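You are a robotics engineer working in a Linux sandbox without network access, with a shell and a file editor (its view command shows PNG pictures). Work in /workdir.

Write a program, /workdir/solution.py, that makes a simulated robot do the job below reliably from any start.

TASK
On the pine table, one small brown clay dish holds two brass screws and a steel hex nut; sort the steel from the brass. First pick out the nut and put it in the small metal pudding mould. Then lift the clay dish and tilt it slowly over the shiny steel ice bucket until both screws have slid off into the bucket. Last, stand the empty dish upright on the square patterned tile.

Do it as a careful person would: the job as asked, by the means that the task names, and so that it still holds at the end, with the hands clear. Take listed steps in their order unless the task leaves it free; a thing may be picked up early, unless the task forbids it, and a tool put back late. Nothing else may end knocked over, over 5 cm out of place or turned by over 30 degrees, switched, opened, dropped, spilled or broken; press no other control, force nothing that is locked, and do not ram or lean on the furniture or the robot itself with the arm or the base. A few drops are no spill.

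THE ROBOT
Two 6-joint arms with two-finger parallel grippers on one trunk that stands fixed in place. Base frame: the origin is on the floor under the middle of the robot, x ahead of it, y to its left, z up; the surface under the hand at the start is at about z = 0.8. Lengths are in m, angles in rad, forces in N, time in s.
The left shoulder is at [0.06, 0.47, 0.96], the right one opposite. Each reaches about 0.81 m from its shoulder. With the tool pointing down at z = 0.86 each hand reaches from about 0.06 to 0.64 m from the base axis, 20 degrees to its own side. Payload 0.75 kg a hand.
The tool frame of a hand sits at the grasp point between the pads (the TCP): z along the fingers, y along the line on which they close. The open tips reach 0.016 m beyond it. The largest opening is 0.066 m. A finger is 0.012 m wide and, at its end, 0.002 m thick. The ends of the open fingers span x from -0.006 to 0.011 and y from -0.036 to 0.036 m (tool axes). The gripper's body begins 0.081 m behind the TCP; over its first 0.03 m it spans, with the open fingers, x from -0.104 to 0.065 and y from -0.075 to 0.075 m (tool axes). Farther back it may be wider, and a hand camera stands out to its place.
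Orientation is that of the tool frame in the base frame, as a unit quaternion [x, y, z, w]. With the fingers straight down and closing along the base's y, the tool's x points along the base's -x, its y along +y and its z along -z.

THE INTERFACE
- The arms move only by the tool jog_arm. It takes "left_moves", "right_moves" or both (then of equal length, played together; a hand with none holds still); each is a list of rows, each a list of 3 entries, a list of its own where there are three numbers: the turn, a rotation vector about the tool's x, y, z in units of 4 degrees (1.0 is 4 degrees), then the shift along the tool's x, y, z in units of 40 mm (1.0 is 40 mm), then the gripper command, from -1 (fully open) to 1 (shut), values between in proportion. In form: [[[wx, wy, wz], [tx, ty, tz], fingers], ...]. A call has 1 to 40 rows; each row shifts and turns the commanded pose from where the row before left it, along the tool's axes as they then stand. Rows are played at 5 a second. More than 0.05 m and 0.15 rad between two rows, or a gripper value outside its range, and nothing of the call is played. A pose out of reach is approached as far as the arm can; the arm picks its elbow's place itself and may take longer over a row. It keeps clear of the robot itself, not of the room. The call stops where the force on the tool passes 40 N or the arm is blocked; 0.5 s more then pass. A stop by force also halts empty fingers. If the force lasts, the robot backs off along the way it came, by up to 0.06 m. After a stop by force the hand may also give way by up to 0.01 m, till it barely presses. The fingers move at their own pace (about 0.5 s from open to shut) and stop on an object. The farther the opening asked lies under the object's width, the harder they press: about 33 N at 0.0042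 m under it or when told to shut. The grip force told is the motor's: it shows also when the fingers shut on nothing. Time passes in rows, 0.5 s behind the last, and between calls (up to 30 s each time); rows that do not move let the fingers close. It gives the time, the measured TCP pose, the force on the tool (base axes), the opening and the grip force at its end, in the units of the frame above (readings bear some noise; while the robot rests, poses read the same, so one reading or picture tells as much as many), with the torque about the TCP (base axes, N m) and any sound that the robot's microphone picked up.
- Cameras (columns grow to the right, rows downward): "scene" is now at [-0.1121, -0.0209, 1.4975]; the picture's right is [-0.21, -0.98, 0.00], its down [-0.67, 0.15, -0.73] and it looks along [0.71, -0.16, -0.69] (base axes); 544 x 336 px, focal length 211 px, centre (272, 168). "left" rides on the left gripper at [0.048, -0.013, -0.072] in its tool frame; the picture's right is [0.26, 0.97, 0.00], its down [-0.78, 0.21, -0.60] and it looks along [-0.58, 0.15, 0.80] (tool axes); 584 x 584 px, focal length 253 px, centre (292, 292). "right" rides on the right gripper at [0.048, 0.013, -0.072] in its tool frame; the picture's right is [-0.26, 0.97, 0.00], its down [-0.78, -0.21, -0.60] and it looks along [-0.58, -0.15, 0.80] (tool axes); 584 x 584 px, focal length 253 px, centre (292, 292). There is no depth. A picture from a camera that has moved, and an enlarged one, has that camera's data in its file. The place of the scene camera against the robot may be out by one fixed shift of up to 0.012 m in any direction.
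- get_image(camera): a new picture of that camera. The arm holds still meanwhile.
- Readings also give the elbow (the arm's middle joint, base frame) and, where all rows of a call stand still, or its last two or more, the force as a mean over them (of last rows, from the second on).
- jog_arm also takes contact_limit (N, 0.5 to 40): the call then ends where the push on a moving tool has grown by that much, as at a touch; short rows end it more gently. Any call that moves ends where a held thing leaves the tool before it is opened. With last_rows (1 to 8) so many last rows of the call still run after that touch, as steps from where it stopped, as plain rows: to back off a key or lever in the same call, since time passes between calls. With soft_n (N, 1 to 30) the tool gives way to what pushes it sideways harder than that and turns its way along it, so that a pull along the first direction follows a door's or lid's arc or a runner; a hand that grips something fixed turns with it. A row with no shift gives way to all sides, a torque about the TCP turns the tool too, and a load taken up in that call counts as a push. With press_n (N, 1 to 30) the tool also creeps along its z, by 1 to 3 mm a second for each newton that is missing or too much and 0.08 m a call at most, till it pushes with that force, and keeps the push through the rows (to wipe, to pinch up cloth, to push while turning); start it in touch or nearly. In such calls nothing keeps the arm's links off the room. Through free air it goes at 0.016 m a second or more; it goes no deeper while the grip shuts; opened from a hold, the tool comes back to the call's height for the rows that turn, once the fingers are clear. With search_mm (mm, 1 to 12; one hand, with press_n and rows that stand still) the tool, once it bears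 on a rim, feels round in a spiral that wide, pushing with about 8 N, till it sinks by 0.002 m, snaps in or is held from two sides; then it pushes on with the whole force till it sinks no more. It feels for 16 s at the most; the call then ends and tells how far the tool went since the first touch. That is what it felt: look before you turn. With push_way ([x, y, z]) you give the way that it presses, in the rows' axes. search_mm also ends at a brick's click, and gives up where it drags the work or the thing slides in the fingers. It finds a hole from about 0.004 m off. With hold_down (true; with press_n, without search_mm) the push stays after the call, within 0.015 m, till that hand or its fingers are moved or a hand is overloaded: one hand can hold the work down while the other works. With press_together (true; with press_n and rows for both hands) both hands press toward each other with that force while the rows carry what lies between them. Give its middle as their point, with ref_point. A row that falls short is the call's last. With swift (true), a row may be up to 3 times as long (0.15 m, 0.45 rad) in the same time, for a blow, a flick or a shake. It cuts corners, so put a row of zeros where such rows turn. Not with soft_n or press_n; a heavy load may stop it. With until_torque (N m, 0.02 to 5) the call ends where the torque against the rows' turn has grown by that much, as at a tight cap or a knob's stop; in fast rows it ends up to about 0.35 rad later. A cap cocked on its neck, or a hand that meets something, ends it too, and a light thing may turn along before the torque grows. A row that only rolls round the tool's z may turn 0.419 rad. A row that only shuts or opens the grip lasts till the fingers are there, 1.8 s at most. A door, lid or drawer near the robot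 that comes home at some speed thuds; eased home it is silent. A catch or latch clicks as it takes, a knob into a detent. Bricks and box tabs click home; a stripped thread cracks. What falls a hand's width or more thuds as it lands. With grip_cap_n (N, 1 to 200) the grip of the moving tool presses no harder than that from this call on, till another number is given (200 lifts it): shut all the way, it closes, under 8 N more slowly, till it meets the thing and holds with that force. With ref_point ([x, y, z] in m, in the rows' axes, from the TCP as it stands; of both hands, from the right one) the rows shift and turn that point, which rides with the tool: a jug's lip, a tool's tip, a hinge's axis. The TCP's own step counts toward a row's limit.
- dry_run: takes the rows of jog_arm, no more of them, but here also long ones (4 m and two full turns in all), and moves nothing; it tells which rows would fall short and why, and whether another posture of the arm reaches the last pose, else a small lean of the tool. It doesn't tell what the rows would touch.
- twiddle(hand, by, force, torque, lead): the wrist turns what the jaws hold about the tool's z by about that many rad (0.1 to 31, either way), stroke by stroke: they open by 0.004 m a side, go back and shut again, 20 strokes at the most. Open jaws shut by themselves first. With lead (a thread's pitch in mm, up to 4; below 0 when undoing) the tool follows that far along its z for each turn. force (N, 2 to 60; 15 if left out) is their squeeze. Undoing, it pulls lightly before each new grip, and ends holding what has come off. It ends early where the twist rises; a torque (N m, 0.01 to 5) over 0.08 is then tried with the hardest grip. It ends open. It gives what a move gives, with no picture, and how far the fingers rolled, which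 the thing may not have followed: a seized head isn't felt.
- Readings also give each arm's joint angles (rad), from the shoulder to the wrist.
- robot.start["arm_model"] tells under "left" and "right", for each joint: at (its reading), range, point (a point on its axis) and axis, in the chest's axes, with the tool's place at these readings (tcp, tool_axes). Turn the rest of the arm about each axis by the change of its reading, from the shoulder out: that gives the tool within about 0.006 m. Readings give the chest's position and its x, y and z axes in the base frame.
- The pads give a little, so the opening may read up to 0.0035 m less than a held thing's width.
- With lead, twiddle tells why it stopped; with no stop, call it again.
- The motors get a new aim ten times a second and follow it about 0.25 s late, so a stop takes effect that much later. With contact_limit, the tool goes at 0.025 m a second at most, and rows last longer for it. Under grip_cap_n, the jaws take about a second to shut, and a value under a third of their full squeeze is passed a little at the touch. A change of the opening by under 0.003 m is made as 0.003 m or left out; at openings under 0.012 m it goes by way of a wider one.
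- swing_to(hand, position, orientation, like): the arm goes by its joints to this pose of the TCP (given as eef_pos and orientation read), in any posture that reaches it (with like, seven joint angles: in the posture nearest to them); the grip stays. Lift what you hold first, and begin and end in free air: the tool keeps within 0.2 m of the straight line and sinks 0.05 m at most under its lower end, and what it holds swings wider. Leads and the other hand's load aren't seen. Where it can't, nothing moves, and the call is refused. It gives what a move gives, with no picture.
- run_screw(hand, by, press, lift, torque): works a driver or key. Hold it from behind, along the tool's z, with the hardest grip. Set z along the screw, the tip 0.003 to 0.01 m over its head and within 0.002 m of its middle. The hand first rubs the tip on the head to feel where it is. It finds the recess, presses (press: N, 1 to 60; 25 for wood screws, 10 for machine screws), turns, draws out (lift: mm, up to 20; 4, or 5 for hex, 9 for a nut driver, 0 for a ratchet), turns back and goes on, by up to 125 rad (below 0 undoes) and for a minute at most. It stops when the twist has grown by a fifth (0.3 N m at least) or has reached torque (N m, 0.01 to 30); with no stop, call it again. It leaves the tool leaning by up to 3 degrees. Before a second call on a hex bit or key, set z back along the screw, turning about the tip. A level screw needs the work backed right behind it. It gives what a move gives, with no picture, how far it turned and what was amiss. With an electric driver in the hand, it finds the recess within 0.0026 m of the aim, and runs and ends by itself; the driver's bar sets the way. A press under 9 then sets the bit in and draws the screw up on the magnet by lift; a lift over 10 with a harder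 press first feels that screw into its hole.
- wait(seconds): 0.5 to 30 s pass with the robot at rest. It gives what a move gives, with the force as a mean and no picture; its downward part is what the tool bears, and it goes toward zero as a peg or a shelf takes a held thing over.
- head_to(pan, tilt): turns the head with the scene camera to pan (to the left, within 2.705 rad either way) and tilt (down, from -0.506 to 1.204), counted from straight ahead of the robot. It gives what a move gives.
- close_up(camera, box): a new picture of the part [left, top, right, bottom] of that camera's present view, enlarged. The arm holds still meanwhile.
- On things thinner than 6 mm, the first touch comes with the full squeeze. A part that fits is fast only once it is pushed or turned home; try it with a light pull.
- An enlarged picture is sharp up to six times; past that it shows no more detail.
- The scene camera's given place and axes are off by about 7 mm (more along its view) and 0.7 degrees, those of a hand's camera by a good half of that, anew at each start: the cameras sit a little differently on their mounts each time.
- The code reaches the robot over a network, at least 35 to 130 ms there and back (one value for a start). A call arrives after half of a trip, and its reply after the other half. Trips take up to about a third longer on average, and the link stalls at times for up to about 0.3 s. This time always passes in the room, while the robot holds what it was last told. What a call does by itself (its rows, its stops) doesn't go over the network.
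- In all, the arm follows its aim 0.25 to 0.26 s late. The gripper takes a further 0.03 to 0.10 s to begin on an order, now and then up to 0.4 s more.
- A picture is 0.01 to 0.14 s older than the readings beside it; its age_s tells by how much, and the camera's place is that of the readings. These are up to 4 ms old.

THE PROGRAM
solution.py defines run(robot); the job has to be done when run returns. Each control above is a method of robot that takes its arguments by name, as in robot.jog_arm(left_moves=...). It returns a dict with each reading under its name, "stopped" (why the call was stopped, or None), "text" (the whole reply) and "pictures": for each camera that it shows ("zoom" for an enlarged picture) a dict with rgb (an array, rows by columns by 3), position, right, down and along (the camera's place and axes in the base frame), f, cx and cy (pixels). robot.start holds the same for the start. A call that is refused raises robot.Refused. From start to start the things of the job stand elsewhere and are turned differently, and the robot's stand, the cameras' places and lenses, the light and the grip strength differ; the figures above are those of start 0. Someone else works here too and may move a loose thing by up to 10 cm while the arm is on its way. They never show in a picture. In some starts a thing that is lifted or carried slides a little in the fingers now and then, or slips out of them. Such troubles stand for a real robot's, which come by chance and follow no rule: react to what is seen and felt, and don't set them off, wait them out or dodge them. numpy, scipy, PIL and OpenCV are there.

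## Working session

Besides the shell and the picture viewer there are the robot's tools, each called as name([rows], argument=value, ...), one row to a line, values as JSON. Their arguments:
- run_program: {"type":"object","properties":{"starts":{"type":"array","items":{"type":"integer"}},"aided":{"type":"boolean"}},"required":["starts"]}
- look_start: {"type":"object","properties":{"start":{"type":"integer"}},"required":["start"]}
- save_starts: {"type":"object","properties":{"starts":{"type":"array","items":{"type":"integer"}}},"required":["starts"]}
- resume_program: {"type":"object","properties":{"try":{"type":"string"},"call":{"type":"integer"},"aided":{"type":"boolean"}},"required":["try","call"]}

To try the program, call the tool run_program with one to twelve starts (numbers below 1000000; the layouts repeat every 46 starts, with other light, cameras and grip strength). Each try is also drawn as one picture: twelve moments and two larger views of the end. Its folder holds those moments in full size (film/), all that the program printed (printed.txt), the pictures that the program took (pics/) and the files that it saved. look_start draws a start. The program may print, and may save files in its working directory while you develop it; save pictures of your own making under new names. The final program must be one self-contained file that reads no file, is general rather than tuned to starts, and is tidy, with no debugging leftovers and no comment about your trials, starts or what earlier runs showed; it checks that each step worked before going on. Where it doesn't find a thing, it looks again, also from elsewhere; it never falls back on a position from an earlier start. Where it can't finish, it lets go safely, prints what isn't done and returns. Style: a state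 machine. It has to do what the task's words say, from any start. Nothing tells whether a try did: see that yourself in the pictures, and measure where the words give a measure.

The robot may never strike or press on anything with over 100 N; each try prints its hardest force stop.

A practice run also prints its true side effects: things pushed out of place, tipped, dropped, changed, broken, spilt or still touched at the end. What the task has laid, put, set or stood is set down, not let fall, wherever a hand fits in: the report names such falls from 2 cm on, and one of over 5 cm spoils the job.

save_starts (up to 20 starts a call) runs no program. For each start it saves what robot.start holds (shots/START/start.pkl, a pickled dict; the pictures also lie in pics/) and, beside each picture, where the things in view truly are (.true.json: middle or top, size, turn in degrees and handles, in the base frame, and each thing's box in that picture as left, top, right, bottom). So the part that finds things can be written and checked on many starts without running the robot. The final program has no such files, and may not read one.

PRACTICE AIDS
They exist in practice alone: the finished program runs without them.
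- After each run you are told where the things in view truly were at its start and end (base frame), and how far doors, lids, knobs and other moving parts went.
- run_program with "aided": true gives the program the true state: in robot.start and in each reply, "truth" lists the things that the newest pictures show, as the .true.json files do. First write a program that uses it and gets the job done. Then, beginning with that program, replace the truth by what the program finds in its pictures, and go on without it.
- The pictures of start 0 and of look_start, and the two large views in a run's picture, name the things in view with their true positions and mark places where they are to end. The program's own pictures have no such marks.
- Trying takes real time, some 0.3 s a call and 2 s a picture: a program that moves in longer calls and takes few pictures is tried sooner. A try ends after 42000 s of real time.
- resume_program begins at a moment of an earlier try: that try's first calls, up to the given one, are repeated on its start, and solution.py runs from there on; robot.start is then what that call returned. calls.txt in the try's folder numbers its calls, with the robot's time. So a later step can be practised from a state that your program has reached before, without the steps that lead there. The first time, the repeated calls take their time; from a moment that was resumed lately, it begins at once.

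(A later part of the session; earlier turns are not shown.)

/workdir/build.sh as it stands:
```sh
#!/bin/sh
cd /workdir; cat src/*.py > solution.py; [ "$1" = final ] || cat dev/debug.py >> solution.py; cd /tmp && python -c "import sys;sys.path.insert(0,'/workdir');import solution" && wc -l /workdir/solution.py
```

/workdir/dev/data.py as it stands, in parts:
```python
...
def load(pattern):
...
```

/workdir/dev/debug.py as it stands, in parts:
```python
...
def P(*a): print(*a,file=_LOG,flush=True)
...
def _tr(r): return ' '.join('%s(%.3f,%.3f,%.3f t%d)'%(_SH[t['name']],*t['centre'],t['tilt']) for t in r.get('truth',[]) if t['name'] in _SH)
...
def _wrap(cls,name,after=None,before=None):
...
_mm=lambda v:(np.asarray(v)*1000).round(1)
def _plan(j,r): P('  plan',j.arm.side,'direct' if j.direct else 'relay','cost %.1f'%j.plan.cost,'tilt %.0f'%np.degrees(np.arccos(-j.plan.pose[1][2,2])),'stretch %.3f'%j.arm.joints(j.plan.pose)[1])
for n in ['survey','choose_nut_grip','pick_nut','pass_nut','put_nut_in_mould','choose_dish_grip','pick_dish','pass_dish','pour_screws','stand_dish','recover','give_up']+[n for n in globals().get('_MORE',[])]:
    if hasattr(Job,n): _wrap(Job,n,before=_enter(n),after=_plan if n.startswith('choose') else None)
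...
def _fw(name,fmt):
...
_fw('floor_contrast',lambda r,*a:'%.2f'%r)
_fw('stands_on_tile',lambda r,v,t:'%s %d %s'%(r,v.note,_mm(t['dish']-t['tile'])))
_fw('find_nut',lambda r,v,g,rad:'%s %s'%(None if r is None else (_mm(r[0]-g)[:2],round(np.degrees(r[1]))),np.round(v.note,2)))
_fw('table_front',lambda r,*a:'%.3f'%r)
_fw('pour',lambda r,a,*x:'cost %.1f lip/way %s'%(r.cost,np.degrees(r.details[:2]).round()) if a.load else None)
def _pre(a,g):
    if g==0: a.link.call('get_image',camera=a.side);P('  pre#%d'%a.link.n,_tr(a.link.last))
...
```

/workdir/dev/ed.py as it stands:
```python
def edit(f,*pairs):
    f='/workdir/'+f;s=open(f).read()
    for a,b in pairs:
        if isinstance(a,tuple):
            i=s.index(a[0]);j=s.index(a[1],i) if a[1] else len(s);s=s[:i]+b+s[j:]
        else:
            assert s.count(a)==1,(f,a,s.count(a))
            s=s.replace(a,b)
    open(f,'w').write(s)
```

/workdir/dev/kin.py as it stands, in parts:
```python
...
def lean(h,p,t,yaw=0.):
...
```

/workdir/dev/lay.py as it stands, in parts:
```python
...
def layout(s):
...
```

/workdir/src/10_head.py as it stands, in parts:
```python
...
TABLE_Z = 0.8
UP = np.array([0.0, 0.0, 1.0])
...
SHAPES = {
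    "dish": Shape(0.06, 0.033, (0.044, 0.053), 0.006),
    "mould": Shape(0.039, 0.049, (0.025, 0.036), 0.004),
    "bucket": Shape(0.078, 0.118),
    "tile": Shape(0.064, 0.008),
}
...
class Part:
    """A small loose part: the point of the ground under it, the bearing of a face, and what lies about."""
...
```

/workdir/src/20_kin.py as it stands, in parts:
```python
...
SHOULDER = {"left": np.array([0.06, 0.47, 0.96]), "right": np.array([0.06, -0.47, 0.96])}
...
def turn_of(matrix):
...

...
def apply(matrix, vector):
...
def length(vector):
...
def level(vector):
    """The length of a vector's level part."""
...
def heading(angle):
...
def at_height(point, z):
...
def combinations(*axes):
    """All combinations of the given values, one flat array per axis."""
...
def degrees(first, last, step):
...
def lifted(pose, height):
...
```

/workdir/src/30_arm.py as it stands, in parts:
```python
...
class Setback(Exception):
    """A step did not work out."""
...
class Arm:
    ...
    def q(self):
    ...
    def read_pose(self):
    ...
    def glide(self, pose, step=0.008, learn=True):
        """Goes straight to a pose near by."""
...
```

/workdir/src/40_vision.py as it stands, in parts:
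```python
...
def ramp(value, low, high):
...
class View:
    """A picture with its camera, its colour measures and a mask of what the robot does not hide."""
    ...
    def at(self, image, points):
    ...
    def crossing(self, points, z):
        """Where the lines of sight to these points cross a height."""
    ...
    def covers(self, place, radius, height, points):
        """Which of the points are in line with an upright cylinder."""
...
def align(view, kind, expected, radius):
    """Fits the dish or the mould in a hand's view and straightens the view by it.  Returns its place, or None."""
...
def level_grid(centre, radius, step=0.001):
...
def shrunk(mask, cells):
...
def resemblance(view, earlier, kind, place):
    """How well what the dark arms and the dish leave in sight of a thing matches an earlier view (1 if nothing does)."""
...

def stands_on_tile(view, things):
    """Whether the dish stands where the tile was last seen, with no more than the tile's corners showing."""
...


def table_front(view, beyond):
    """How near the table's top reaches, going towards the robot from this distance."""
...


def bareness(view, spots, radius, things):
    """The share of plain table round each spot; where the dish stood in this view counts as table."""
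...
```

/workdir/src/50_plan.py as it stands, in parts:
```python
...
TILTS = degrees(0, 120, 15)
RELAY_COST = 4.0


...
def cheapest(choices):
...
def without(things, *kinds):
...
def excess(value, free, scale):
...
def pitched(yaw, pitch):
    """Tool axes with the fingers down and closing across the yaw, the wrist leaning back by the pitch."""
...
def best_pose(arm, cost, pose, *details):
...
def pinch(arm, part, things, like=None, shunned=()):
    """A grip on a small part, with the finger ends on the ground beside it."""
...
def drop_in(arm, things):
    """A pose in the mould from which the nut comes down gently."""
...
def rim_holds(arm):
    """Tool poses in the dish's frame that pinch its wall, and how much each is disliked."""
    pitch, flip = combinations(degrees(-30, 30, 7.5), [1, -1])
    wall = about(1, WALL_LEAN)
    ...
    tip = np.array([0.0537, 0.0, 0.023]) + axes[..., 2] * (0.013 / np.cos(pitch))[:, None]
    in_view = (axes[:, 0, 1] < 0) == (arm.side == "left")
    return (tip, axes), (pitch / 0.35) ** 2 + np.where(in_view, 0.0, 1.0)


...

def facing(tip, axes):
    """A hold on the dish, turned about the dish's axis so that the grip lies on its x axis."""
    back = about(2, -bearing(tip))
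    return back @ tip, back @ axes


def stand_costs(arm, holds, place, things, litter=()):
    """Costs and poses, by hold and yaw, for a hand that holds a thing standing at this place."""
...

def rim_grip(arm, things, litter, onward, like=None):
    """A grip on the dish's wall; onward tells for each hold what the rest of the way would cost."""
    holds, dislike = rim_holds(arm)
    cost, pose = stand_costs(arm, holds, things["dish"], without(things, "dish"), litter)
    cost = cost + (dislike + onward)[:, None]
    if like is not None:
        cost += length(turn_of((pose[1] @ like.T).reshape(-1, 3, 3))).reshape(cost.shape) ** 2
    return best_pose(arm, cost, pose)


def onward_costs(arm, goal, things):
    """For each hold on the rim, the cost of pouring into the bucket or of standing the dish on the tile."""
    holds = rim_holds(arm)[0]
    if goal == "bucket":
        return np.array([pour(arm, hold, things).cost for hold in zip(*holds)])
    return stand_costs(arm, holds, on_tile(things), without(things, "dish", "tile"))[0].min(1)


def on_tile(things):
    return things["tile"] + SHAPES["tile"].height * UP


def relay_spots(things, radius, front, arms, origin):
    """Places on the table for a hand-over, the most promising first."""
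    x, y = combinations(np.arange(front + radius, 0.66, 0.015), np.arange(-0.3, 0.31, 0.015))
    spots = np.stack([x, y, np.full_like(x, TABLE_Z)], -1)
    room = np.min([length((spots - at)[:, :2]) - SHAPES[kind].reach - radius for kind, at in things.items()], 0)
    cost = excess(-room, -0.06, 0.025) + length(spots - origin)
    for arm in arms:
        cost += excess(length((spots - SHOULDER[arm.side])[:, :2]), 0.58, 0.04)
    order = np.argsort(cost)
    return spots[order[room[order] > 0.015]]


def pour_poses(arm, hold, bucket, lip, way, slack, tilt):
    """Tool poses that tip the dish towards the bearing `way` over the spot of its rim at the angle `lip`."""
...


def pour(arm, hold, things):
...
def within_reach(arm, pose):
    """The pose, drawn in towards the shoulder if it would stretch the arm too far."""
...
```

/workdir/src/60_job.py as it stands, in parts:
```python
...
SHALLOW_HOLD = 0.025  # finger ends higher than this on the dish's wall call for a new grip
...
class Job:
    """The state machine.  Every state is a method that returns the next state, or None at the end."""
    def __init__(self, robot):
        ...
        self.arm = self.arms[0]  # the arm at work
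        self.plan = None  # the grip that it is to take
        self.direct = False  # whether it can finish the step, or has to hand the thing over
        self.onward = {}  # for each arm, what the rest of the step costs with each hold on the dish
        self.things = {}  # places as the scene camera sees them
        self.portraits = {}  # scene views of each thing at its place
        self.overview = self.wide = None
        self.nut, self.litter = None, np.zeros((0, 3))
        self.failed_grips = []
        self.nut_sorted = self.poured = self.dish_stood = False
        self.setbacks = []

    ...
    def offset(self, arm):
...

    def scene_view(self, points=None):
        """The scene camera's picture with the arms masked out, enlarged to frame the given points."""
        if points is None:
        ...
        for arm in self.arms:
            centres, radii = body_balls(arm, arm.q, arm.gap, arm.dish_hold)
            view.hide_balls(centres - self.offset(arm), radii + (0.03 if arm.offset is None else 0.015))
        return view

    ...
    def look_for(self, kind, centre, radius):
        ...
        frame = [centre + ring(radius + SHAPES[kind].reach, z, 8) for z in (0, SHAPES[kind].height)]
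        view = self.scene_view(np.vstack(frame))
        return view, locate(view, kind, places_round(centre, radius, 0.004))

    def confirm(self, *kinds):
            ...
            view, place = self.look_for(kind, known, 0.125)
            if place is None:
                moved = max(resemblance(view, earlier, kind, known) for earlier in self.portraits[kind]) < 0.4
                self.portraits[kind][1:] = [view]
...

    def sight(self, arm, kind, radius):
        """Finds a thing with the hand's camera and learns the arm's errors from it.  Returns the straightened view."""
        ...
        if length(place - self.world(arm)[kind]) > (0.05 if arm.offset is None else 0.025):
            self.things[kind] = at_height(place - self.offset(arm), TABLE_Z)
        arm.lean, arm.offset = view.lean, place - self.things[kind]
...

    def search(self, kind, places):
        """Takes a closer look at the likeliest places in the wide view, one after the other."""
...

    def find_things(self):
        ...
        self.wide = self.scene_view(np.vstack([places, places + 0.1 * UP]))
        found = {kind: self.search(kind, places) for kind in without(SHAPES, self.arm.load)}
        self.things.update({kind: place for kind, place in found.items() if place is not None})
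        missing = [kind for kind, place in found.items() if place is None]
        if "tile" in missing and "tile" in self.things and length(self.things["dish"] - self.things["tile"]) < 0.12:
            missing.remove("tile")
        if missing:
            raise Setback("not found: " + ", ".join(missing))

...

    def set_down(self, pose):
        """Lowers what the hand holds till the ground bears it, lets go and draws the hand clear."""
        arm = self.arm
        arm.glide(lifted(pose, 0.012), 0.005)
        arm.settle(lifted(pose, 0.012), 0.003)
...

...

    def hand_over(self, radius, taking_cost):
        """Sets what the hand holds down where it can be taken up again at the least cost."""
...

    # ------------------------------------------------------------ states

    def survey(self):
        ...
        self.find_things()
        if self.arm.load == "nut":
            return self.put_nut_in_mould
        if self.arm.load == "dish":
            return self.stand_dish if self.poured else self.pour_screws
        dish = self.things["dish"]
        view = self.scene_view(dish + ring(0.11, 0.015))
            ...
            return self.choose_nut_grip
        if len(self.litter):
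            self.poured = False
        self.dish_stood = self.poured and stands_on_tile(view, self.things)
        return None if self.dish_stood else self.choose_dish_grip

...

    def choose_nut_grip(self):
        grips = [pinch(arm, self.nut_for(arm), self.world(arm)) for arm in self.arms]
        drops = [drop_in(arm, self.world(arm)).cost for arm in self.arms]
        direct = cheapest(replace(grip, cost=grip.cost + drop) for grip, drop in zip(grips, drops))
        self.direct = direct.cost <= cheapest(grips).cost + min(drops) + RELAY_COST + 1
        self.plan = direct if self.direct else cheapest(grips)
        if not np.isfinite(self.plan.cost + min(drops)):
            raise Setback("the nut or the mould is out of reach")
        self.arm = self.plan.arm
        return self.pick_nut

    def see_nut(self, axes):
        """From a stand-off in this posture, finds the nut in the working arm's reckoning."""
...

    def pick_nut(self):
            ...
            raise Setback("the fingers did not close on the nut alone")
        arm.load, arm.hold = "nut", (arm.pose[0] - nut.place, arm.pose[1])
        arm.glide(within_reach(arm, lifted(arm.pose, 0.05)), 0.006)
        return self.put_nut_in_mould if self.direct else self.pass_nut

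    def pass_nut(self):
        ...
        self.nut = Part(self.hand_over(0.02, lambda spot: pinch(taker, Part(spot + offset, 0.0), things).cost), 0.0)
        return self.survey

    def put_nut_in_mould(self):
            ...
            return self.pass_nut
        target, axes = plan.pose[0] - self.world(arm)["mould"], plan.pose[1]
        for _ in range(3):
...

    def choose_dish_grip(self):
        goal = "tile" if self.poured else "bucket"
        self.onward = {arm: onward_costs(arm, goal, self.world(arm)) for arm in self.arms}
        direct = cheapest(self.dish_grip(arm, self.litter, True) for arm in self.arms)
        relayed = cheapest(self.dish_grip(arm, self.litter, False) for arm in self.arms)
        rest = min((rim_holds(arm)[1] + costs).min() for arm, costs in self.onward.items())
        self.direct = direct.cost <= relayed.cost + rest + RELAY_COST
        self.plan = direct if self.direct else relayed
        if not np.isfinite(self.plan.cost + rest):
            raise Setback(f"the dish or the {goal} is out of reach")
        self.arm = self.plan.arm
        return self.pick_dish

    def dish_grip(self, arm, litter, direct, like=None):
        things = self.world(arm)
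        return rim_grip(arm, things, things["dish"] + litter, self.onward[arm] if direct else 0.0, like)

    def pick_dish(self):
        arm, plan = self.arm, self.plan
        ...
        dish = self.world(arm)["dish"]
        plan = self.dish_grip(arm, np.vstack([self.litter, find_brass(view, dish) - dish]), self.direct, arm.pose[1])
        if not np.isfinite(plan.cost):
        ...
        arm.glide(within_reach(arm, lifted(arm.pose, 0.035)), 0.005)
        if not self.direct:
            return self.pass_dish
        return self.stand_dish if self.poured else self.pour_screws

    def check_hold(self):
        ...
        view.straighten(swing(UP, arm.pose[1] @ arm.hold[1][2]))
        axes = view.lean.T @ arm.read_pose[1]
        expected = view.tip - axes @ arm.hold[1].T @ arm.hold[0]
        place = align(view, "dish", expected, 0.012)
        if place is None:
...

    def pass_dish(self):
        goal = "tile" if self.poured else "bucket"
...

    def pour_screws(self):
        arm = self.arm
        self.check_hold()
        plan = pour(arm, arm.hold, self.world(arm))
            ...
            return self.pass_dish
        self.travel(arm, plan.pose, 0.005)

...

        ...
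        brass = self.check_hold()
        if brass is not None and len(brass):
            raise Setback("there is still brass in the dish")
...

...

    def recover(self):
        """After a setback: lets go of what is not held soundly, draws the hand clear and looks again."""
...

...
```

View /workdir/v/a.png

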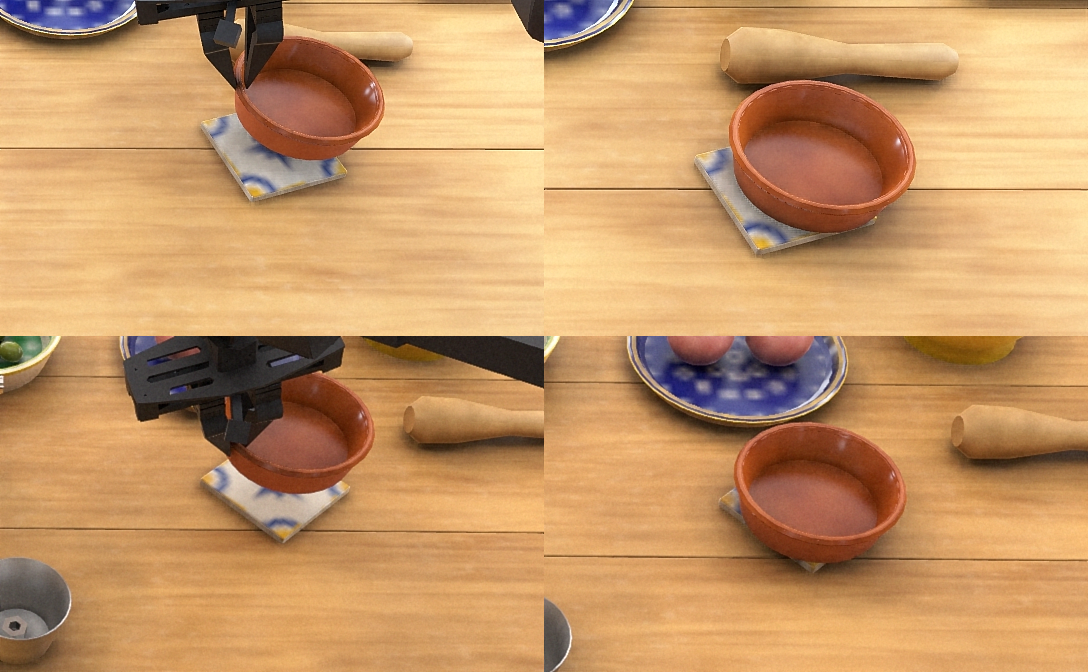

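```bash
cd /workdir && cat > e.py <<'E'
exec(open('dev/ed.py').read())
edit('src/50_plan.py',
(('def rim_grip(','def pour_poses('),'''def rim_grip(arm, things, litter, onward, like=None):
    """A grip on the dish's wall; onward tells for each hold what the rest of the way would cost."""
    cost, pose = stand_costs(arm, rim_holds(arm)[0], things["dish"], without(things, "dish"), litter)
    cost = cost + onward[:, None]
    if like is not None:
        cost += length(turn_of((pose[1] @ like.T).reshape(-1, 3, 3))).reshape(cost.shape) ** 2
    return best_pose(arm, cost, pose)


def goal_costs(arm, goal, things):
    """The holds that the arm can take on what is bound for this goal, and the cost of bringing it there with each."""
    if goal == "mould":
        pitch = degrees(0, 40, 10)
        return (np.zeros((len(pitch), 3)), pitched(0.0, pitch)), (pitch / 0.5) ** 2 + drop_in(arm, things).cost
    holds, dislike = rim_holds(arm)
    if goal == "bucket":
        return holds, dislike + [pour(arm, hold, things).cost for hold in zip(*holds)]
    return holds, dislike + stand_costs(arm, holds, on_tile(things), without(things, "dish", "tile"))[0].min(1)


def on_tile(things):
    return things["tile"] + SHAPES["tile"].height * UP


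def free_spots(things, radius, front):
    """Places between the two arms where the table has room for a thing of this radius, and how cramped each is."""
    x, y = combinations(np.arange(front + radius, 0.62, 0.02), np.arange(-0.24, 0.25, 0.02))
    spots = np.stack([x, y, np.full_like(x, TABLE_Z)], -1)
    room = np.min([level(spots - place) - SHAPES[kind].reach - radius for kind, place in things.items()], 0)
    return spots[room > 0.012], excess(-room[room > 0.012], -0.06, 0.025)


'''),
('''def facing(tip, axes):''','''def held_place(hold, pose):
    """Where the thing is that a tool in this pose holds in this way."""
    return pose[0] - pose[1] @ hold[1].T @ hold[0]


def facing(tip, axes):'''),
('RELAY_COST = 4.0\n','HAND_OVER_COST = 4.0\n'))

edit('src/40_vision.py',
(('def stands_on_tile','def table_front'),'''def stands_on_tile(view, first, things):
    """Whether the dish stands where the tile was last seen, with no more than the tile's corners showing."""
    cells = level_grid(things["dish"], 0.11)
    tiled, at_first = (each.at(np.maximum(each.grey, each.blue), cells) for each in (view, first))
    showing = (tiled > 0.5) & shrunk(at_first < 0.3, 7) & (level(cells - things["dish"]) > 0.08)
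    for kind, place in without(things, "tile").items():
        showing &= ~view.covers(place, SHAPES[kind].reach + 0.004, SHAPES[kind].height, cells)
    view.note = showing.sum()
    return level(things["dish"] - things["tile"]) < 0.018 and showing.sum() < 100


'''))

edit('src/60_job.py',
('''        self.plan = None  # the grip that it is to take
        self.direct = False  # whether it can finish the step, or has to hand the thing over
''','''        self.plan = None  # the grip that it is to take
        self.hand_overs = 0  # how often the present step has been begun anew after setting the load down
'''),
('self.overview = self.wide = None','self.overview = self.wide = self.first_wide = None'),
('self.nut_sorted = self.poured = self.dish_stood = False','self.nut_sorted = self.tipped = self.poured = self.dish_stood = False'),
('''    def scene_view(self, points=None):
        """The scene camera's picture with the arms masked out, enlarged to frame the given points."""''',
'''    def scene_view(self, points=None, show_load=False):
        """The scene camera's picture with the arms masked out, enlarged to frame the given points."""'''),
('arm.gap, arm.dish_hold)\n            view.hide','arm.gap, None if show_load else arm.dish_hold)\n            view.hide'),
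('view = self.scene_view(np.vstack(frame))','view = self.scene_view(np.vstack(frame), show_load=kind == "dish")'),
(('''            if place is None:
                moved =''','    def sight('),'''            shift = np.nan if place is None else length(place - known)
            if shift < 0.012:
                continue
            alike = max(resemblance(view, earlier, kind, known) for earlier in self.portraits[kind])
            self.portraits[kind][1:] = [view]
            if shift > 0.035 or alike < 0.3:
                raise Setback(f"the {kind} is not where it was")

'''),
('at_height(place - self.offset(arm), TABLE_Z)','at_height(place - self.offset(arm), self.things[kind][2])'),
('''    def search(self, kind, places):''','''    def sight_load(self):
        """Learns from the scene camera's view of the held dish by how much the arm is off in this posture."""
        arm = self.arm
        reckoned = held_place(arm.hold, arm.pose)
        place = self.look_for("dish", reckoned - arm.offset, 0.035)[1]
        if place is not None:
            arm.offset = reckoned - place

    def search(self, kind, places):'''),
('''        found = {kind: self.search''','''        self.first_wide = self.first_wide or self.wide
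        found = {kind: self.search'''),
('''        if "tile" in missing and "tile" in self.things and length(self.things["dish"] - self.things["tile"]) < 0.12:
            missing.remove("tile")
''','''        if found.get("dish") is not None and "tile" in self.things and level(found["dish"] - self.things["tile"]) < 0.09:
            middle = 0.02 * UP
            self.things["dish"] = self.wide.crossing(found["dish"] + middle, (on_tile(self.things) + middle)[2]) - middle
            missing = [kind for kind in missing if kind != "tile"]
'''),
(('    def set_down(','        arm.glide(lifted(pose, 0.012), 0.005)'),'''    def set_down(self, place, pose):
        """Brings the load to a place, lowers it till the ground bears it, lets go and draws the hand clear."""
        arm = self.arm
        from_place = pose[0] - place - arm.offset
        self.travel(arm, within_reach(arm, lifted(pose, 0.04)))
        self.confirm(*self.world(arm))
        if arm.load == "dish":
            self.sight_load()
        pose = place + arm.offset + from_place, pose[1]
'''),
(('    def hand_over(','    # ------------------------------------------------------------ states'),'''    # ------------------------------------------------------------ weighing a hand-over

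    @property
    def goal(self):
        return "mould" if not self.nut_sorted else "tile" if self.poured else "bucket"

    @property
    def cargo(self):
        return "dish" if self.nut_sorted else "nut"

    def ways_on(self):
        """For each arm its holds on the cargo, and what it costs to reach the goal with each."""
        return {arm: goal_costs(arm, self.goal, without(self.world(arm), self.cargo)) for arm in self.arms}

    def spot_costs(self, arm, holds, spots):
        """For each spot and hold, how awkward it is for the arm to have the cargo stand there."""
        things = without(self.world(arm), self.cargo)
        return np.array([stand_costs(arm, holds, spot + self.offset(arm), things)[0].min(-1) for spot in spots])

    def relay_spots(self, ways):
        """Bare spots of the table, each with the cost of taking the cargo up there and bringing it to its goal."""
        radius = SHAPES["dish"].reach if self.cargo == "dish" else 0.02
        front = table_front(self.wide, min(place[0] for place in self.things.values())) + 0.02
        spots, cramped = free_spots(without(self.things, self.cargo), radius, front)
        cramped[bareness(self.wide, spots, radius + 0.01, self.things) < 0.75] = np.inf
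        taking = np.full(len(spots), np.inf)
        for arm, (holds, costs) in ways.items():
            best = np.argsort(costs)[:min(np.isfinite(costs).sum(), 9)]
            if len(best):
                costs = self.spot_costs(arm, (holds[0][best], holds[1][best]), spots) + costs[best]
                taking = np.minimum(taking, costs.min(1))
        return spots, HAND_OVER_COST * (1 + self.hand_overs) + cramped + taking

    def relay(self):
        """The best way to set the load down so that it can be taken up anew."""
        arm = self.arm
        spots, costs = self.relay_spots(self.ways_on())
        costs += self.spot_costs(arm, arm.hold, spots) + level(spots - arm.pose[0])
        spot = spots[np.argmin(costs)]
        choice = best_pose(arm, *stand_costs(arm, arm.hold, spot + arm.offset, self.world(arm)))
        return replace(choice, cost=costs.min(), details=spot)

'''),
('''        if self.arm.load == "nut":
            return self.put_nut_in_mould
        if self.arm.load == "dish":
            return self.stand_dish if self.poured else self.pour_screws
''','''        if self.arm.load:
            return self.choose_way
'''),
('''        if len(self.litter):
            self.poured = False
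        self.dish_stood = self.poured and stands_on_tile(view, self.things)''','''        self.poured = self.tipped and not len(self.litter)
        self.dish_stood = self.poured and stands_on_tile(view, self.first_wide, self.things)'''),
(('    def choose_nut_grip(','    def see_nut('),'''    def choose_nut_grip(self):
        drops = [drop_in(arm, self.world(arm)).cost for arm in self.arms]
        grips = [pinch(arm, self.nut_for(arm), self.world(arm)) for arm in self.arms]
        self.plan = cheapest(replace(grip, cost=grip.cost + min(drop, min(drops) + HAND_OVER_COST + 1))
                             for grip, drop in zip(grips, drops))
        if not np.isfinite(self.plan.cost):
            raise Setback("the nut or the mould is out of reach")
        self.arm = self.plan.arm
        return self.pick_nut

'''),
(('        return self.put_nut_in_mould if self.direct','        target, axes = plan.pose[0] - self.world(arm)["mould"]'),'''        return self.choose_way

    def choose_way(self):
        """With the load in hand: on to its goal, or down on the table to be taken up anew."""
        arm, things = self.arm, self.world(self.arm)
        if self.goal == "mould":
            self.plan, state = drop_in(arm, things), self.put_nut_in_mould
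        elif self.goal == "bucket":
            self.check_hold()
            self.plan, state = pour(arm, arm.hold, things), self.pour_screws
            if arm.hold[0][2] > SHALLOW_HOLD:
                self.plan.cost += 2 * HAND_OVER_COST
        else:
            self.check_hold()
            self.plan = best_pose(arm, *stand_costs(arm, arm.hold, on_tile(things), without(things, "tile")))
            state = self.stand_dish
        if self.plan.cost < HAND_OVER_COST + 1:
            return state
        relay = self.relay()
        if self.plan.cost < relay.cost + 1:
            return state
        self.plan = relay
        return self.hand_over

    def hand_over(self):
        if not np.isfinite(self.plan.cost):
            raise Setback(f"neither the {self.goal} nor a place to set the {self.cargo} down is in reach")
        spot = self.plan.details
        self.set_down(spot, self.plan.pose)
        self.hand_overs += 1
        if self.cargo == "nut":
            self.nut = Part(spot, 0.0)
        else:
            self.things["dish"] = spot
        return self.survey

    def put_nut_in_mould(self):
        arm = self.arm
        self.approach(self.world(arm)["mould"] + 0.015 * UP, self.plan.pose[1])
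        self.sight(arm, "mould", 0.11)
        plan = drop_in(arm, self.world(arm))
        if not np.isfinite(plan.cost):
            return self.choose_way
'''),
('''> 0.3
        return self.survey''','''> 0.3
        self.hand_overs = 0
        return self.survey'''),
(('    def choose_dish_grip(','    def pick_dish('),'''    def choose_dish_grip(self):
        ways = self.ways_on()
        spots, costs = self.relay_spots(ways)
        best = np.argsort(costs)[:40]
        for arm, (holds, direct) in ways.items():
            relayed = (self.spot_costs(arm, holds, spots[best]) + costs[best, None]).min(0)
            self.onward[arm] = np.minimum(direct, rim_holds(arm)[1] + relayed)
        self.plan = cheapest(self.dish_grip(arm, self.litter) for arm in self.arms)
        if not np.isfinite(self.plan.cost):
            raise Setback(f"the dish or the {self.goal} is out of reach")
        self.arm = self.plan.arm
        return self.pick_dish

    def dish_grip(self, arm, litter, like=None):
        things = self.world(arm)
        return rim_grip(arm, things, things["dish"] + litter, self.onward[arm], like)

'''),
('self.direct, arm.pose[1])','arm.pose[1])'),
('''        if not self.direct:
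            return self.pass_dish
        return self.stand_dish if self.poured else self.pour_screws
''','''        return self.choose_way
'''),
('''        axes = view.lean.T @ arm.read_pose[1]
        expected = view.tip - axes @ arm.hold[1].T @ arm.hold[0]
        place = align(view, "dish", expected, 0.012)''','''        place = align(view, "dish", held_place(arm.hold, (view.tip, view.lean.T @ arm.read_pose[1])), 0.012)'''),
(('    def pass_dish(','        self.travel(arm, plan.pose, 0.005)'),'''    def pour_screws(self):
        arm, plan = self.arm, self.plan
'''),
(('        if brass is not None and len(brass):','    def recover('),'''        self.tipped, self.poured, self.hand_overs = True, brass is None or not len(brass), 0
        if self.poured:
            return self.choose_way
        self.plan = self.relay()
        return self.hand_over

    def stand_dish(self):
        self.set_down(on_tile(self.things), self.plan.pose)
        return self.survey

'''))
edit('dev/debug.py',
("'direct' if j.direct else 'relay',",""),
("'pass_nut',","'choose_way','hand_over',"),("'pass_dish',",""),
("def _plan(j,r): P('  plan',j.arm.side,","def _plan(j,r): P('  plan',r.__name__,j.arm.side,"),
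("_fw('stands_on_tile',lambda r,v,t:","_fw('stands_on_tile',lambda r,v,f,t:"),
("_fw('pour',lambda r,a,*x:'cost %.1f lip/way %s'%(r.cost,np.degrees(r.details[:2]).round()) if a.load else None)\n",
 "_wrap(Job,'sight_load',lambda j,r:P('  load#%d'%j.link.n,'off',_mm(j.arm.offset),'was',_mm(_J['o']),_tr(j.link.last)),lambda j:_J.update(o=j.arm.offset))\n"))
E
python e.py && ./build.sh && cat dev/lay.py dev/data.py && cat t10.py | head -30
```

```text
1537 /workdir/solution.py
import json,numpy as np
NAMES={'dish':'small clay dish','mould':'flan mould','bucket':'ice bucket','tile':'tile coaster','nut':'hex nut'}
def things(s):
    T={}
    for c in ['scene','left','right']:
        for t in json.load(open(f'/workdir/shots/{s}/pics/000_{c}.true.json'))['things']: T[t['name']+('' if t['name'] in NAMES.values() else str(t['centre']))]=t
    return T
def layout(s):
    T=things(s)
    return {k:np.array(T[n]['centre']) for k,n in NAMES.items() if n in T}
import pickle,glob
def load(pattern):
    for f in sorted(glob.glob(pattern)):
        yield f.split('/')[-2],pickle.load(open(f,'rb'))
import sys,time;sys.path.insert(0,'dev')
from lay import *
for f in ['10_head','20_kin','50_plan']: exec(open(f'src/{f}.py').read())
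D=np.degrees
for s in range(46):
    l=layout(s);t0=time.time()
    T={k:at_height(l[k],0.8) for k in SHAPES}
    d=T['dish'];lit=np.vstack([d+[-0.008,0.023+t,0.006] for t in np.linspace(-.02,.02,11)]+[d+[-0.001,-0.02+t,0.006] for t in np.linspace(-.02,.02,11)])
    nut=Part(d+[0.011,0,0.006],degrees(3,303,60),'dish',lit)
    o='%2d'%s
    for side in SIDES:
        p=pinch(side,nut,T);m=drop_in(side,T)
        holds,dis=rim_holds(side)
        g=stand_costs(side,holds,d,T,lit)[0].min(1)+dis
        po=[pour(side,(holds[0][i],holds[1][i]),T) for i in range(len(dis))];pc=np.array([c.cost for c in po])
        t=stand_costs(side,holds,T['tile']+0.008*UP,{k:v for k,v in T.items() if k!='tile'})[0].min(1)
        i=np.argmin(g+pc) if np.isfinite((g+pc).min()) else np.argmin(dis+pc)
        o+=' | %s nut %4.1f(%2.0f) mould %4.1f grip %4.1f g+pour %4.1f p %4.1f'%(side[0],p.cost,D(np.arccos(-p.pose[1][2,2])),m.cost,g.min(),(g+pc).min(),(dis+pc).min())
        if side=='left': o+=' (b%3.0f f%d lip%3.0f sl%d) all %4.1f'%(-30+7.5*(i//2),i%2,D(po[i].details[0]),po[i].details[2]*100,(g+pc+t).min())
        else: o+=' tile %4.1f'%(t+dis).min()
    print(o.replace('inf','  -'))
print(time.time()-t0)
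```

```bash
cd /workdir && cat > t25.py <<'E'
exec(open('dev/ld.py').read());exec(open('src/60_job.py').read())
class R:
    def __init__(s,st): s.start=st
class A(Arm):
    fake=None
    @property
    def pose(s): return s.fake or s.read_pose
Arm=A
def sim(s,seed):
    st=pickle.load(open(f'shots/{s}/start.pkl','rb'));j=Job(R(st));l=layout(s)
    j.things={k:at_height(l[k],0.8) for k in SHAPES};j.wide=View(st['pictures']['scene']);o=''
    old=dict(j.things)
    if seed:
        g=np.random.default_rng(seed*100+s);k=list(SHAPES)[g.integers(4)]
        for _ in range(50):
            p=j.things[k]+g.uniform(.04,.1)*heading(g.uniform(0,7))
            if min(level(p-q)-SHAPES[k].reach-SHAPES[m].reach for m,q in j.things.items() if m!=k)>0.01 and p[0]>min(q[0]-SHAPES[m].reach for m,q in old.items())+SHAPES[k].reach-0.02: o+='%s%s '%(k,((p-j.things[k])[:2]*100).round().astype(int));j.things[k]=p;break
    global bareness
    bareness=lambda v,sp,*a:np.ones(len(sp))
    d=j.things['dish'];lit=np.vstack([[-0.008,0.023+t,0.006] for t in np.linspace(-.02,.02,11)]+[[-0.001,-0.02+t,0.006] for t in np.linspace(-.02,.02,11)])
    j.litter=lit;j.nut=Part(d+[0.011,0,0.006],1.05,'dish',lit+d);j.check_hold=lambda:None
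    for a in j.arms: a.offset=np.zeros(3)
    tm=0;worst=0
    try:
      for _ in range(9):
        (j.choose_dish_grip if j.nut_sorted else j.choose_nut_grip)();a=j.arm;a.fake=j.plan.pose;a.load=j.cargo
        a.hold=facing(a.pose[0]-j.things['dish'],a.pose[1]) if j.nut_sorted else (a.pose[0]-j.nut.place,a.pose[1])
        o+='| %s %s %.1f '%(a.side[0],j.cargo,j.plan.cost)
        while a.load:
            t0=time.time();n=j.choose_way().__name__;tm=max(tm,time.time()-t0);o+='%s %.1f '%(n[:4],j.plan.cost)
            if not np.isfinite(j.plan.cost): raise Setback('inf')
            a.fake=j.plan.pose
            if n=='hand_over':
                j.hand_overs+=1;a.load=None
                if j.cargo=='nut': j.nut=Part(j.plan.details,0.)
                else: j.things['dish']=j.plan.details
            elif n=='put_nut_in_mould': j.nut_sorted=True;a.load=None;j.hand_overs=0
            elif n=='pour_screws': j.poured=True;j.hand_overs=0;j.litter=lit[:0]
            else: return o+'(%.1fs)'%tm
    except Setback as e: return o+'FAIL '+str(e)
    return o+'FAIL loop'
if __name__=='__main__':
  for s in eval(sys.argv[2]):
    r=sim(s,int(sys.argv[1]))
    print(s,r,flush=True)
E
(python t25.py 0 'range(0,46,2)' > a0.txt &  python t25.py 0 'range(1,46,2)' > a1.txt; wait); cat a0.txt a1.txt | sort -n | sed 's/ dish / /g;s/ nut / /g' | cut -c1-150
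```

```text
0 | r 2.0 put_ 1.7 | r 8.7 hand 8.8 | l 3.3 pour 1.7 hand 5.6 | r 0.6 stan 0.0 (0.5s)
1 | l 6.2 put_ 1.7 | l 3.2 pour 0.6 hand 4.2 | r 0.0 stan 0.0 (0.2s)
2 | r 6.3 put_ 5.6 | l 5.4 pour 0.6 hand 4.1 | r 0.0 stan 0.0 (0.4s)
3 | l 3.0 put_ 1.7 | l 0.3 pour 0.1 hand 4.1 | r 0.0 stan 0.0 (0.2s)
4 | l 2.0 put_ 1.7 | l 0.3 pour 0.2 stan 0.0 (0.1s)
5 | l 3.1 put_ 1.7 | l 0.4 pour 0.3 hand 4.2 | r 0.0 stan 0.0 (0.4s)
6 | r 5.6 put_ 5.4 | l 3.2 pour 0.1 hand 4.7 | r 0.0 stan 0.0 (0.8s)
7 | l 6.5 put_ 1.7 | l 2.8 pour 0.2 hand 4.1 | r 0.0 stan 0.0 (0.2s)
8 | l 4.5 put_ 1.7 | l 1.0 pour 0.5 hand 4.1 | r 0.0 stan 0.0 (0.4s)
9 | l 4.0 put_ 1.7 | l 1.0 pour 0.5 hand 4.1 | r 0.0 stan 0.0 (0.1s)
10 | l 3.0 put_ 1.7 | l 0.3 pour 0.3 stan 0.0 (0.0s)
11 | l 4.1 put_ 2.0 | l 0.5 pour 0.3 stan 0.2 (0.0s)
12 | l 4.8 put_ 2.2 | l 0.4 pour 0.3 hand 4.1 | r 0.0 stan 0.0 (0.2s)
13 | r 7.1 put_ 3.3 | r 14.2 hand 10.8 | l 2.7 pour 1.6 hand 11.1 | r 3.5 stan 0.0 (0.3s)
14 | r 4.4 put_ 4.2 | l 3.3 pour 0.6 hand 4.6 | r 0.0 stan 0.0 (0.2s)
15 | r 7.5 hand 6.0 | l 1.8 put_ 1.7 | l 5.6 pour 0.6 hand 4.1 | r 0.0 stan 0.0 (0.5s)
16 | r 7.6 hand 5.9 | l 1.7 put_ 1.7 | l 3.9 pour 0.2 hand 4.1 | r 0.0 stan 0.0 (0.3s)
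17 | l 5.7 put_ 1.7 | l 2.2 pour 0.4 hand 4.1 | r 0.0 stan 0.0 (0.3s)
18 | l 4.3 put_ 1.7 | l 0.9 pour 0.7 stan 0.4 (0.0s)
19 | l 5.3 put_ 2.2 | l 1.3 pour 0.6 hand 4.1 | r 0.0 stan 0.0 (0.2s)
20 | r 5.3 put_ 5.0 | l 0.7 pour 0.3 hand 4.7 | r 0.0 stan 0.0 (0.4s)
21 | l 3.9 put_ 1.7 | l 0.8 pour 0.6 hand 5.1 | r 0.0 stan 0.0 (0.2s)
22 | l 3.9 put_ 1.7 | l 1.0 pour 0.5 hand 6.5 | r 2.2 stan 0.0 (0.2s)
23 | r 2.3 put_ 2.2 | r 8.1 hand 8.2 | l 4.1 pour 2.0 hand 4.7 | r 0.0 stan 0.0 (0.6s)
24 | r 4.7 put_ 4.3 | l 1.0 pour 0.4 hand 4.7 | r 0.0 stan 0.0 (0.2s)
25 | l 6.1 put_ 3.2 | l 1.1 pour 0.5 hand 4.4 | r 0.2 stan 0.0 (0.4s)
26 | l 3.5 put_ 1.7 | l 1.0 pour 0.5 hand 7.1 | r 2.4 stan 0.8 (0.2s)
27 | r 8.7 hand 7.2 | l 3.0 put_ 2.9 | r 14.0 hand 14.1 | l 10.0 hand 18.0 | l 10.0 hand 22.0 | l 10.0 hand 26.0 | l 10.0 hand 30.0 | l 10.0 hand 34.0
28 | l 4.6 put_ 1.7 | l 1.1 pour 0.5 hand 4.1 | r 0.0 stan 0.0 (0.2s)
29 | r 4.7 put_ 3.9 | l 4.1 pour 0.1 hand 4.4 | r 0.0 stan 0.0 (0.4s)
30 | r 6.1 put_ 4.0 | r 8.7 hand 8.2 | l 3.9 pour 2.0 hand 4.5 | r 0.0 stan 0.0 (0.3s)
31 | l 4.1 put_ 1.7 | l 0.8 pour 0.7 hand 4.1 | r 0.0 stan 0.0 (0.2s)
32 | l 6.9 put_ 2.3 | l 3.5 pour 0.5 hand 4.1 | r 0.0 stan 0.0 (0.3s)
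33 | l 2.8 put_ 1.7 | l 0.2 pour 0.1 hand 4.1 | r 0.0 stan 0.0 (0.2s)
34 | l 3.1 put_ 1.7 | l 0.9 pour 0.9 stan 0.8 (0.0s)
35 | l 4.4 put_ 1.7 | l 1.0 pour 0.5 hand 4.1 | r 0.0 stan 0.0 (0.2s)
36 | r 9.8 hand 6.1 | l 1.8 put_ 1.7 | l 5.1 pour 1.0 hand 4.1 | r 0.0 stan 0.0 (0.3s)
37 | l 5.7 put_ 1.7 | l 3.2 pour 1.2 hand 5.3 | r 1.1 stan 0.0 (0.3s)
38 | l 3.4 put_ 1.7 | l 0.4 pour 0.3 stan 5.5 (0.3s)
39 | r 3.5 put_ 2.1 | l 2.2 pour 0.1 hand 4.6 | r 0.0 stan 0.0 (0.1s)
40 | l 4.8 put_ 1.9 | l 1.4 pour 0.9 hand 4.2 | r 0.0 stan 0.0 (0.1s)
41 | l 6.5 put_ 1.7 | l 3.6 pour 1.5 hand 4.1 | r 0.0 stan 0.0 (0.2s)
42 | l 3.9 put_ 1.7 | l 1.0 pour 0.6 hand 5.5 | r 1.3 stan 0.0 (0.3s)
43 | l 6.1 put_ 1.7 | l 1.9 pour 0.7 hand 5.8 | r 0.0 stan 0.0 (0.2s)
44 | l 4.3 put_ 1.7 | l 1.2 pour 0.6 hand 6.4 | r 0.4 stan 0.0 (0.1s)
45 | l 6.0 put_ 1.7 | l 2.5 pour 0.5 hand 4.1 | r 0.0 stan 0.0 (0.2s)
```

```bash
cd /workdir && cat > t26.py <<'E'
exec(open('t25.py').read().split("if __name__")[0])
for s in (27,13,0,23,30,41):
    st=pickle.load(open(f'shots/{s}/start.pkl','rb'));j=Job(R(st));l=layout(s);T={k:at_height(l[k],0.8) for k in SHAPES}
    print(s,{k:v[:2].round(3).tolist() for k,v in T.items()},'dist %.3f'%level(T['bucket']-SHOULDER['left']),'front',table_front(View(st['pictures']['scene']),min(p[0] for p in T.values())))
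    a=j.arms[0];h,dis=rim_holds(a)
    print(np.array([pour(a,x,T).cost for x in zip(*h)]).reshape(9,2).T.round(1))
    if s==27: print(np.array([pour(a,facing(*x),T).cost for x in zip(*h)]).reshape(9,2).T.round(1),dis[:2])
E
python t26.py
```

```text
27 {'dish': [0.57, -0.126], 'mould': [0.488, 0.119], 'bucket': [0.61, 0.044], 'tile': [0.435, -0.285]} dist 0.696 front 0.3549999999999999
[[inf inf inf inf inf inf inf inf 7.7]
 [8.1 inf inf inf inf inf inf inf inf]]
[[inf inf inf inf inf inf inf inf inf]
 [inf inf inf inf inf inf inf inf inf]] [2.238 3.238]
13 {'dish': [0.57, -0.017], 'mould': [0.449, 0.003], 'bucket': [0.61, 0.153], 'tile': [0.459, -0.197]} dist 0.635 front 0.35699999999999993
[[inf inf inf 2.7 3.8 5.  7.5 1.4 0.9]
 [0.9 1.4 7.6 5.1 3.8 2.8 inf inf inf]]
0 {'dish': [0.52, -0.122], 'mould': [0.381, -0.036], 'bucket': [0.56, 0.048], 'tile': [0.537, -0.261]} dist 0.654 front 0.30099999999999993
[[inf inf inf 5.6 9.7 inf inf 2.  1.2]
 [1.1 2.7 inf inf inf inf inf inf inf]]
23 {'dish': [0.52, -0.157], 'mould': [0.37, 0.023], 'bucket': [0.565, 0.041], 'tile': [0.52, -0.415]} dist 0.663 front 0.29399999999999993
[[inf inf inf inf inf inf inf 3.2 1.2]
 [1.3 5.9 inf inf inf inf inf inf inf]]
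30 {'dish': [0.57, -0.06], 'mould': [0.39, 0.063], 'bucket': [0.61, 0.11], 'tile': [0.55, -0.215]} dist 0.657 front 0.346
[[inf inf inf inf inf inf inf 4.3 1.4]
 [1.2 2.4 inf inf inf 7.9 inf inf inf]]
41 {'dish': [0.578, 0.01], 'mould': [0.453, 0.31], 'bucket': [0.618, 0.18], 'tile': [0.544, -0.246]} dist 0.629 front 0.409
[[inf inf 4.5 2.1 2.3 2.3 2.8 1.  0.9]
 [0.8 1.2 4.5 4.1 3.7 2.6 6.5 inf inf]]
```

```bash
cd /workdir && cat > e.py <<'E'
exec(open('dev/ed.py').read())
edit('src/50_plan.py',
('combinations(degrees(-30, 30, 7.5), [1, -1])','combinations(np.radians([-45, -37, -28, -19, -10, 0, 10, 19, 28, 37, 45]), [1, -1])'),
('''    in_view = (axes''','''    tip[:, 2] += 0.002 * ramp(np.abs(pitch), 0.45, 0.8)
    in_view = (axes'''),
('return (tip, axes), (pitch / 0.35) ** 2','return facing(tip, axes), (pitch / 0.35) ** 2'),
('return back @ tip, back @ axes','return apply(back, tip), back @ axes'))
E
python e.py; sed -i 's/reshape(9,2)/reshape(11,2)/g; /s==27/d' t26.py; python t26.py; python t25.py 0 '(27,13,0,23,30)'
```

```text
27 {'dish': [0.57, -0.126], 'mould': [0.488, 0.119], 'bucket': [0.61, 0.044], 'tile': [0.435, -0.285]} dist 0.696 front 0.3549999999999999
[[inf inf inf inf inf inf inf inf inf 2.9 1. ]
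 [0.9 3.  inf inf inf inf inf inf inf inf inf]]
13 {'dish': [0.57, -0.017], 'mould': [0.449, 0.003], 'bucket': [0.61, 0.153], 'tile': [0.459, -0.197]} dist 0.635 front 0.35699999999999993
[[inf inf inf inf 5.6 3.8 2.1 1.6 1.3 0.2 0.2]
 [0.2 0.2 1.3 1.6 2.1 3.8 5.7 inf inf inf inf]]
0 {'dish': [0.52, -0.122], 'mould': [0.381, -0.036], 'bucket': [0.56, 0.048], 'tile': [0.537, -0.261]} dist 0.654 front 0.30099999999999993
[[inf inf inf inf inf 9.7 4.1 2.2 2.  0.7 0.7]
 [0.6 0.4 2.4 3.9 8.5 inf inf inf inf inf inf]]
23 {'dish': [0.52, -0.157], 'mould': [0.37, 0.023], 'bucket': [0.565, 0.041], 'tile': [0.52, -0.415]} dist 0.663 front 0.29399999999999993
[[inf inf inf inf inf inf 8.3 4.3 3.3 0.7 0.7]
 [0.6 0.7 5.1 8.4 inf inf inf inf inf inf inf]]
30 {'dish': [0.57, -0.06], 'mould': [0.39, 0.063], 'bucket': [0.61, 0.11], 'tile': [0.55, -0.215]} dist 0.657 front 0.346
[[inf inf inf inf inf inf inf 6.4 3.6 0.5 0.6]
 [0.6 0.7 2.5 3.1 6.  inf inf inf inf inf inf]]
41 {'dish': [0.578, 0.01], 'mould': [0.453, 0.31], 'bucket': [0.618, 0.18], 'tile': [0.544, -0.246]} dist 0.629 front 0.409
[[inf inf inf inf 2.8 2.3 1.9 1.3 0.9 0.2 0.1]
 [0.2 0.3 0.8 1.6 2.2 3.7 4.  inf inf inf inf]]
27 | r nut 8.7 hand 7.2 | l nut 3.0 put_ 2.9 | r dish 10.4 hand 10.5 | l dish 6.4 pour 1.0 hand 4.5 | r dish 0.0 stan 0.0 (0.4s)
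13 | r nut 7.1 put_ 3.3 | r dish 13.2 hand 8.9 | l dish 2.3 pour 2.1 hand 12.6 | r dish 3.6 stan 0.0 (0.3s)
0 | r nut 2.0 put_ 1.7 | r dish 8.6 hand 8.6 | l dish 3.1 pour 2.2 hand 5.6 | r dish 1.4 stan 0.0 (0.4s)
23 | r nut 2.3 put_ 2.2 | r dish 7.5 pour 2.2 stan 0.1 (0.0s)
30 | r nut 6.1 put_ 4.0 | l dish 7.7 pour 0.6 hand 5.1 | r dish 0.0 stan 0.0 (0.1s)
```

```bash
cd /workdir && (for k in 1 2; do python t25.py $k 'range(46)'; done > a0.txt & for k in 3 4; do python t25.py $k 'range(46)'; done > a1.txt; wait); cat a0.txt a1.txt | grep -c . ; cat a0.txt a1.txt | grep FAIL | cut -c1-170
```

```text
184
26 tile[8 3] | l nut 3.5 put_ 1.7 | l dish 0.9 pour 0.7 hand inf FAIL inf
30 bucket[ 8 -5] | r nut 6.1 put_ 4.0 FAIL the dish or the bucket is out of reach
```

```bash
cd /workdir && ./build.sh
```

```text
1538 /workdir/solution.py
```

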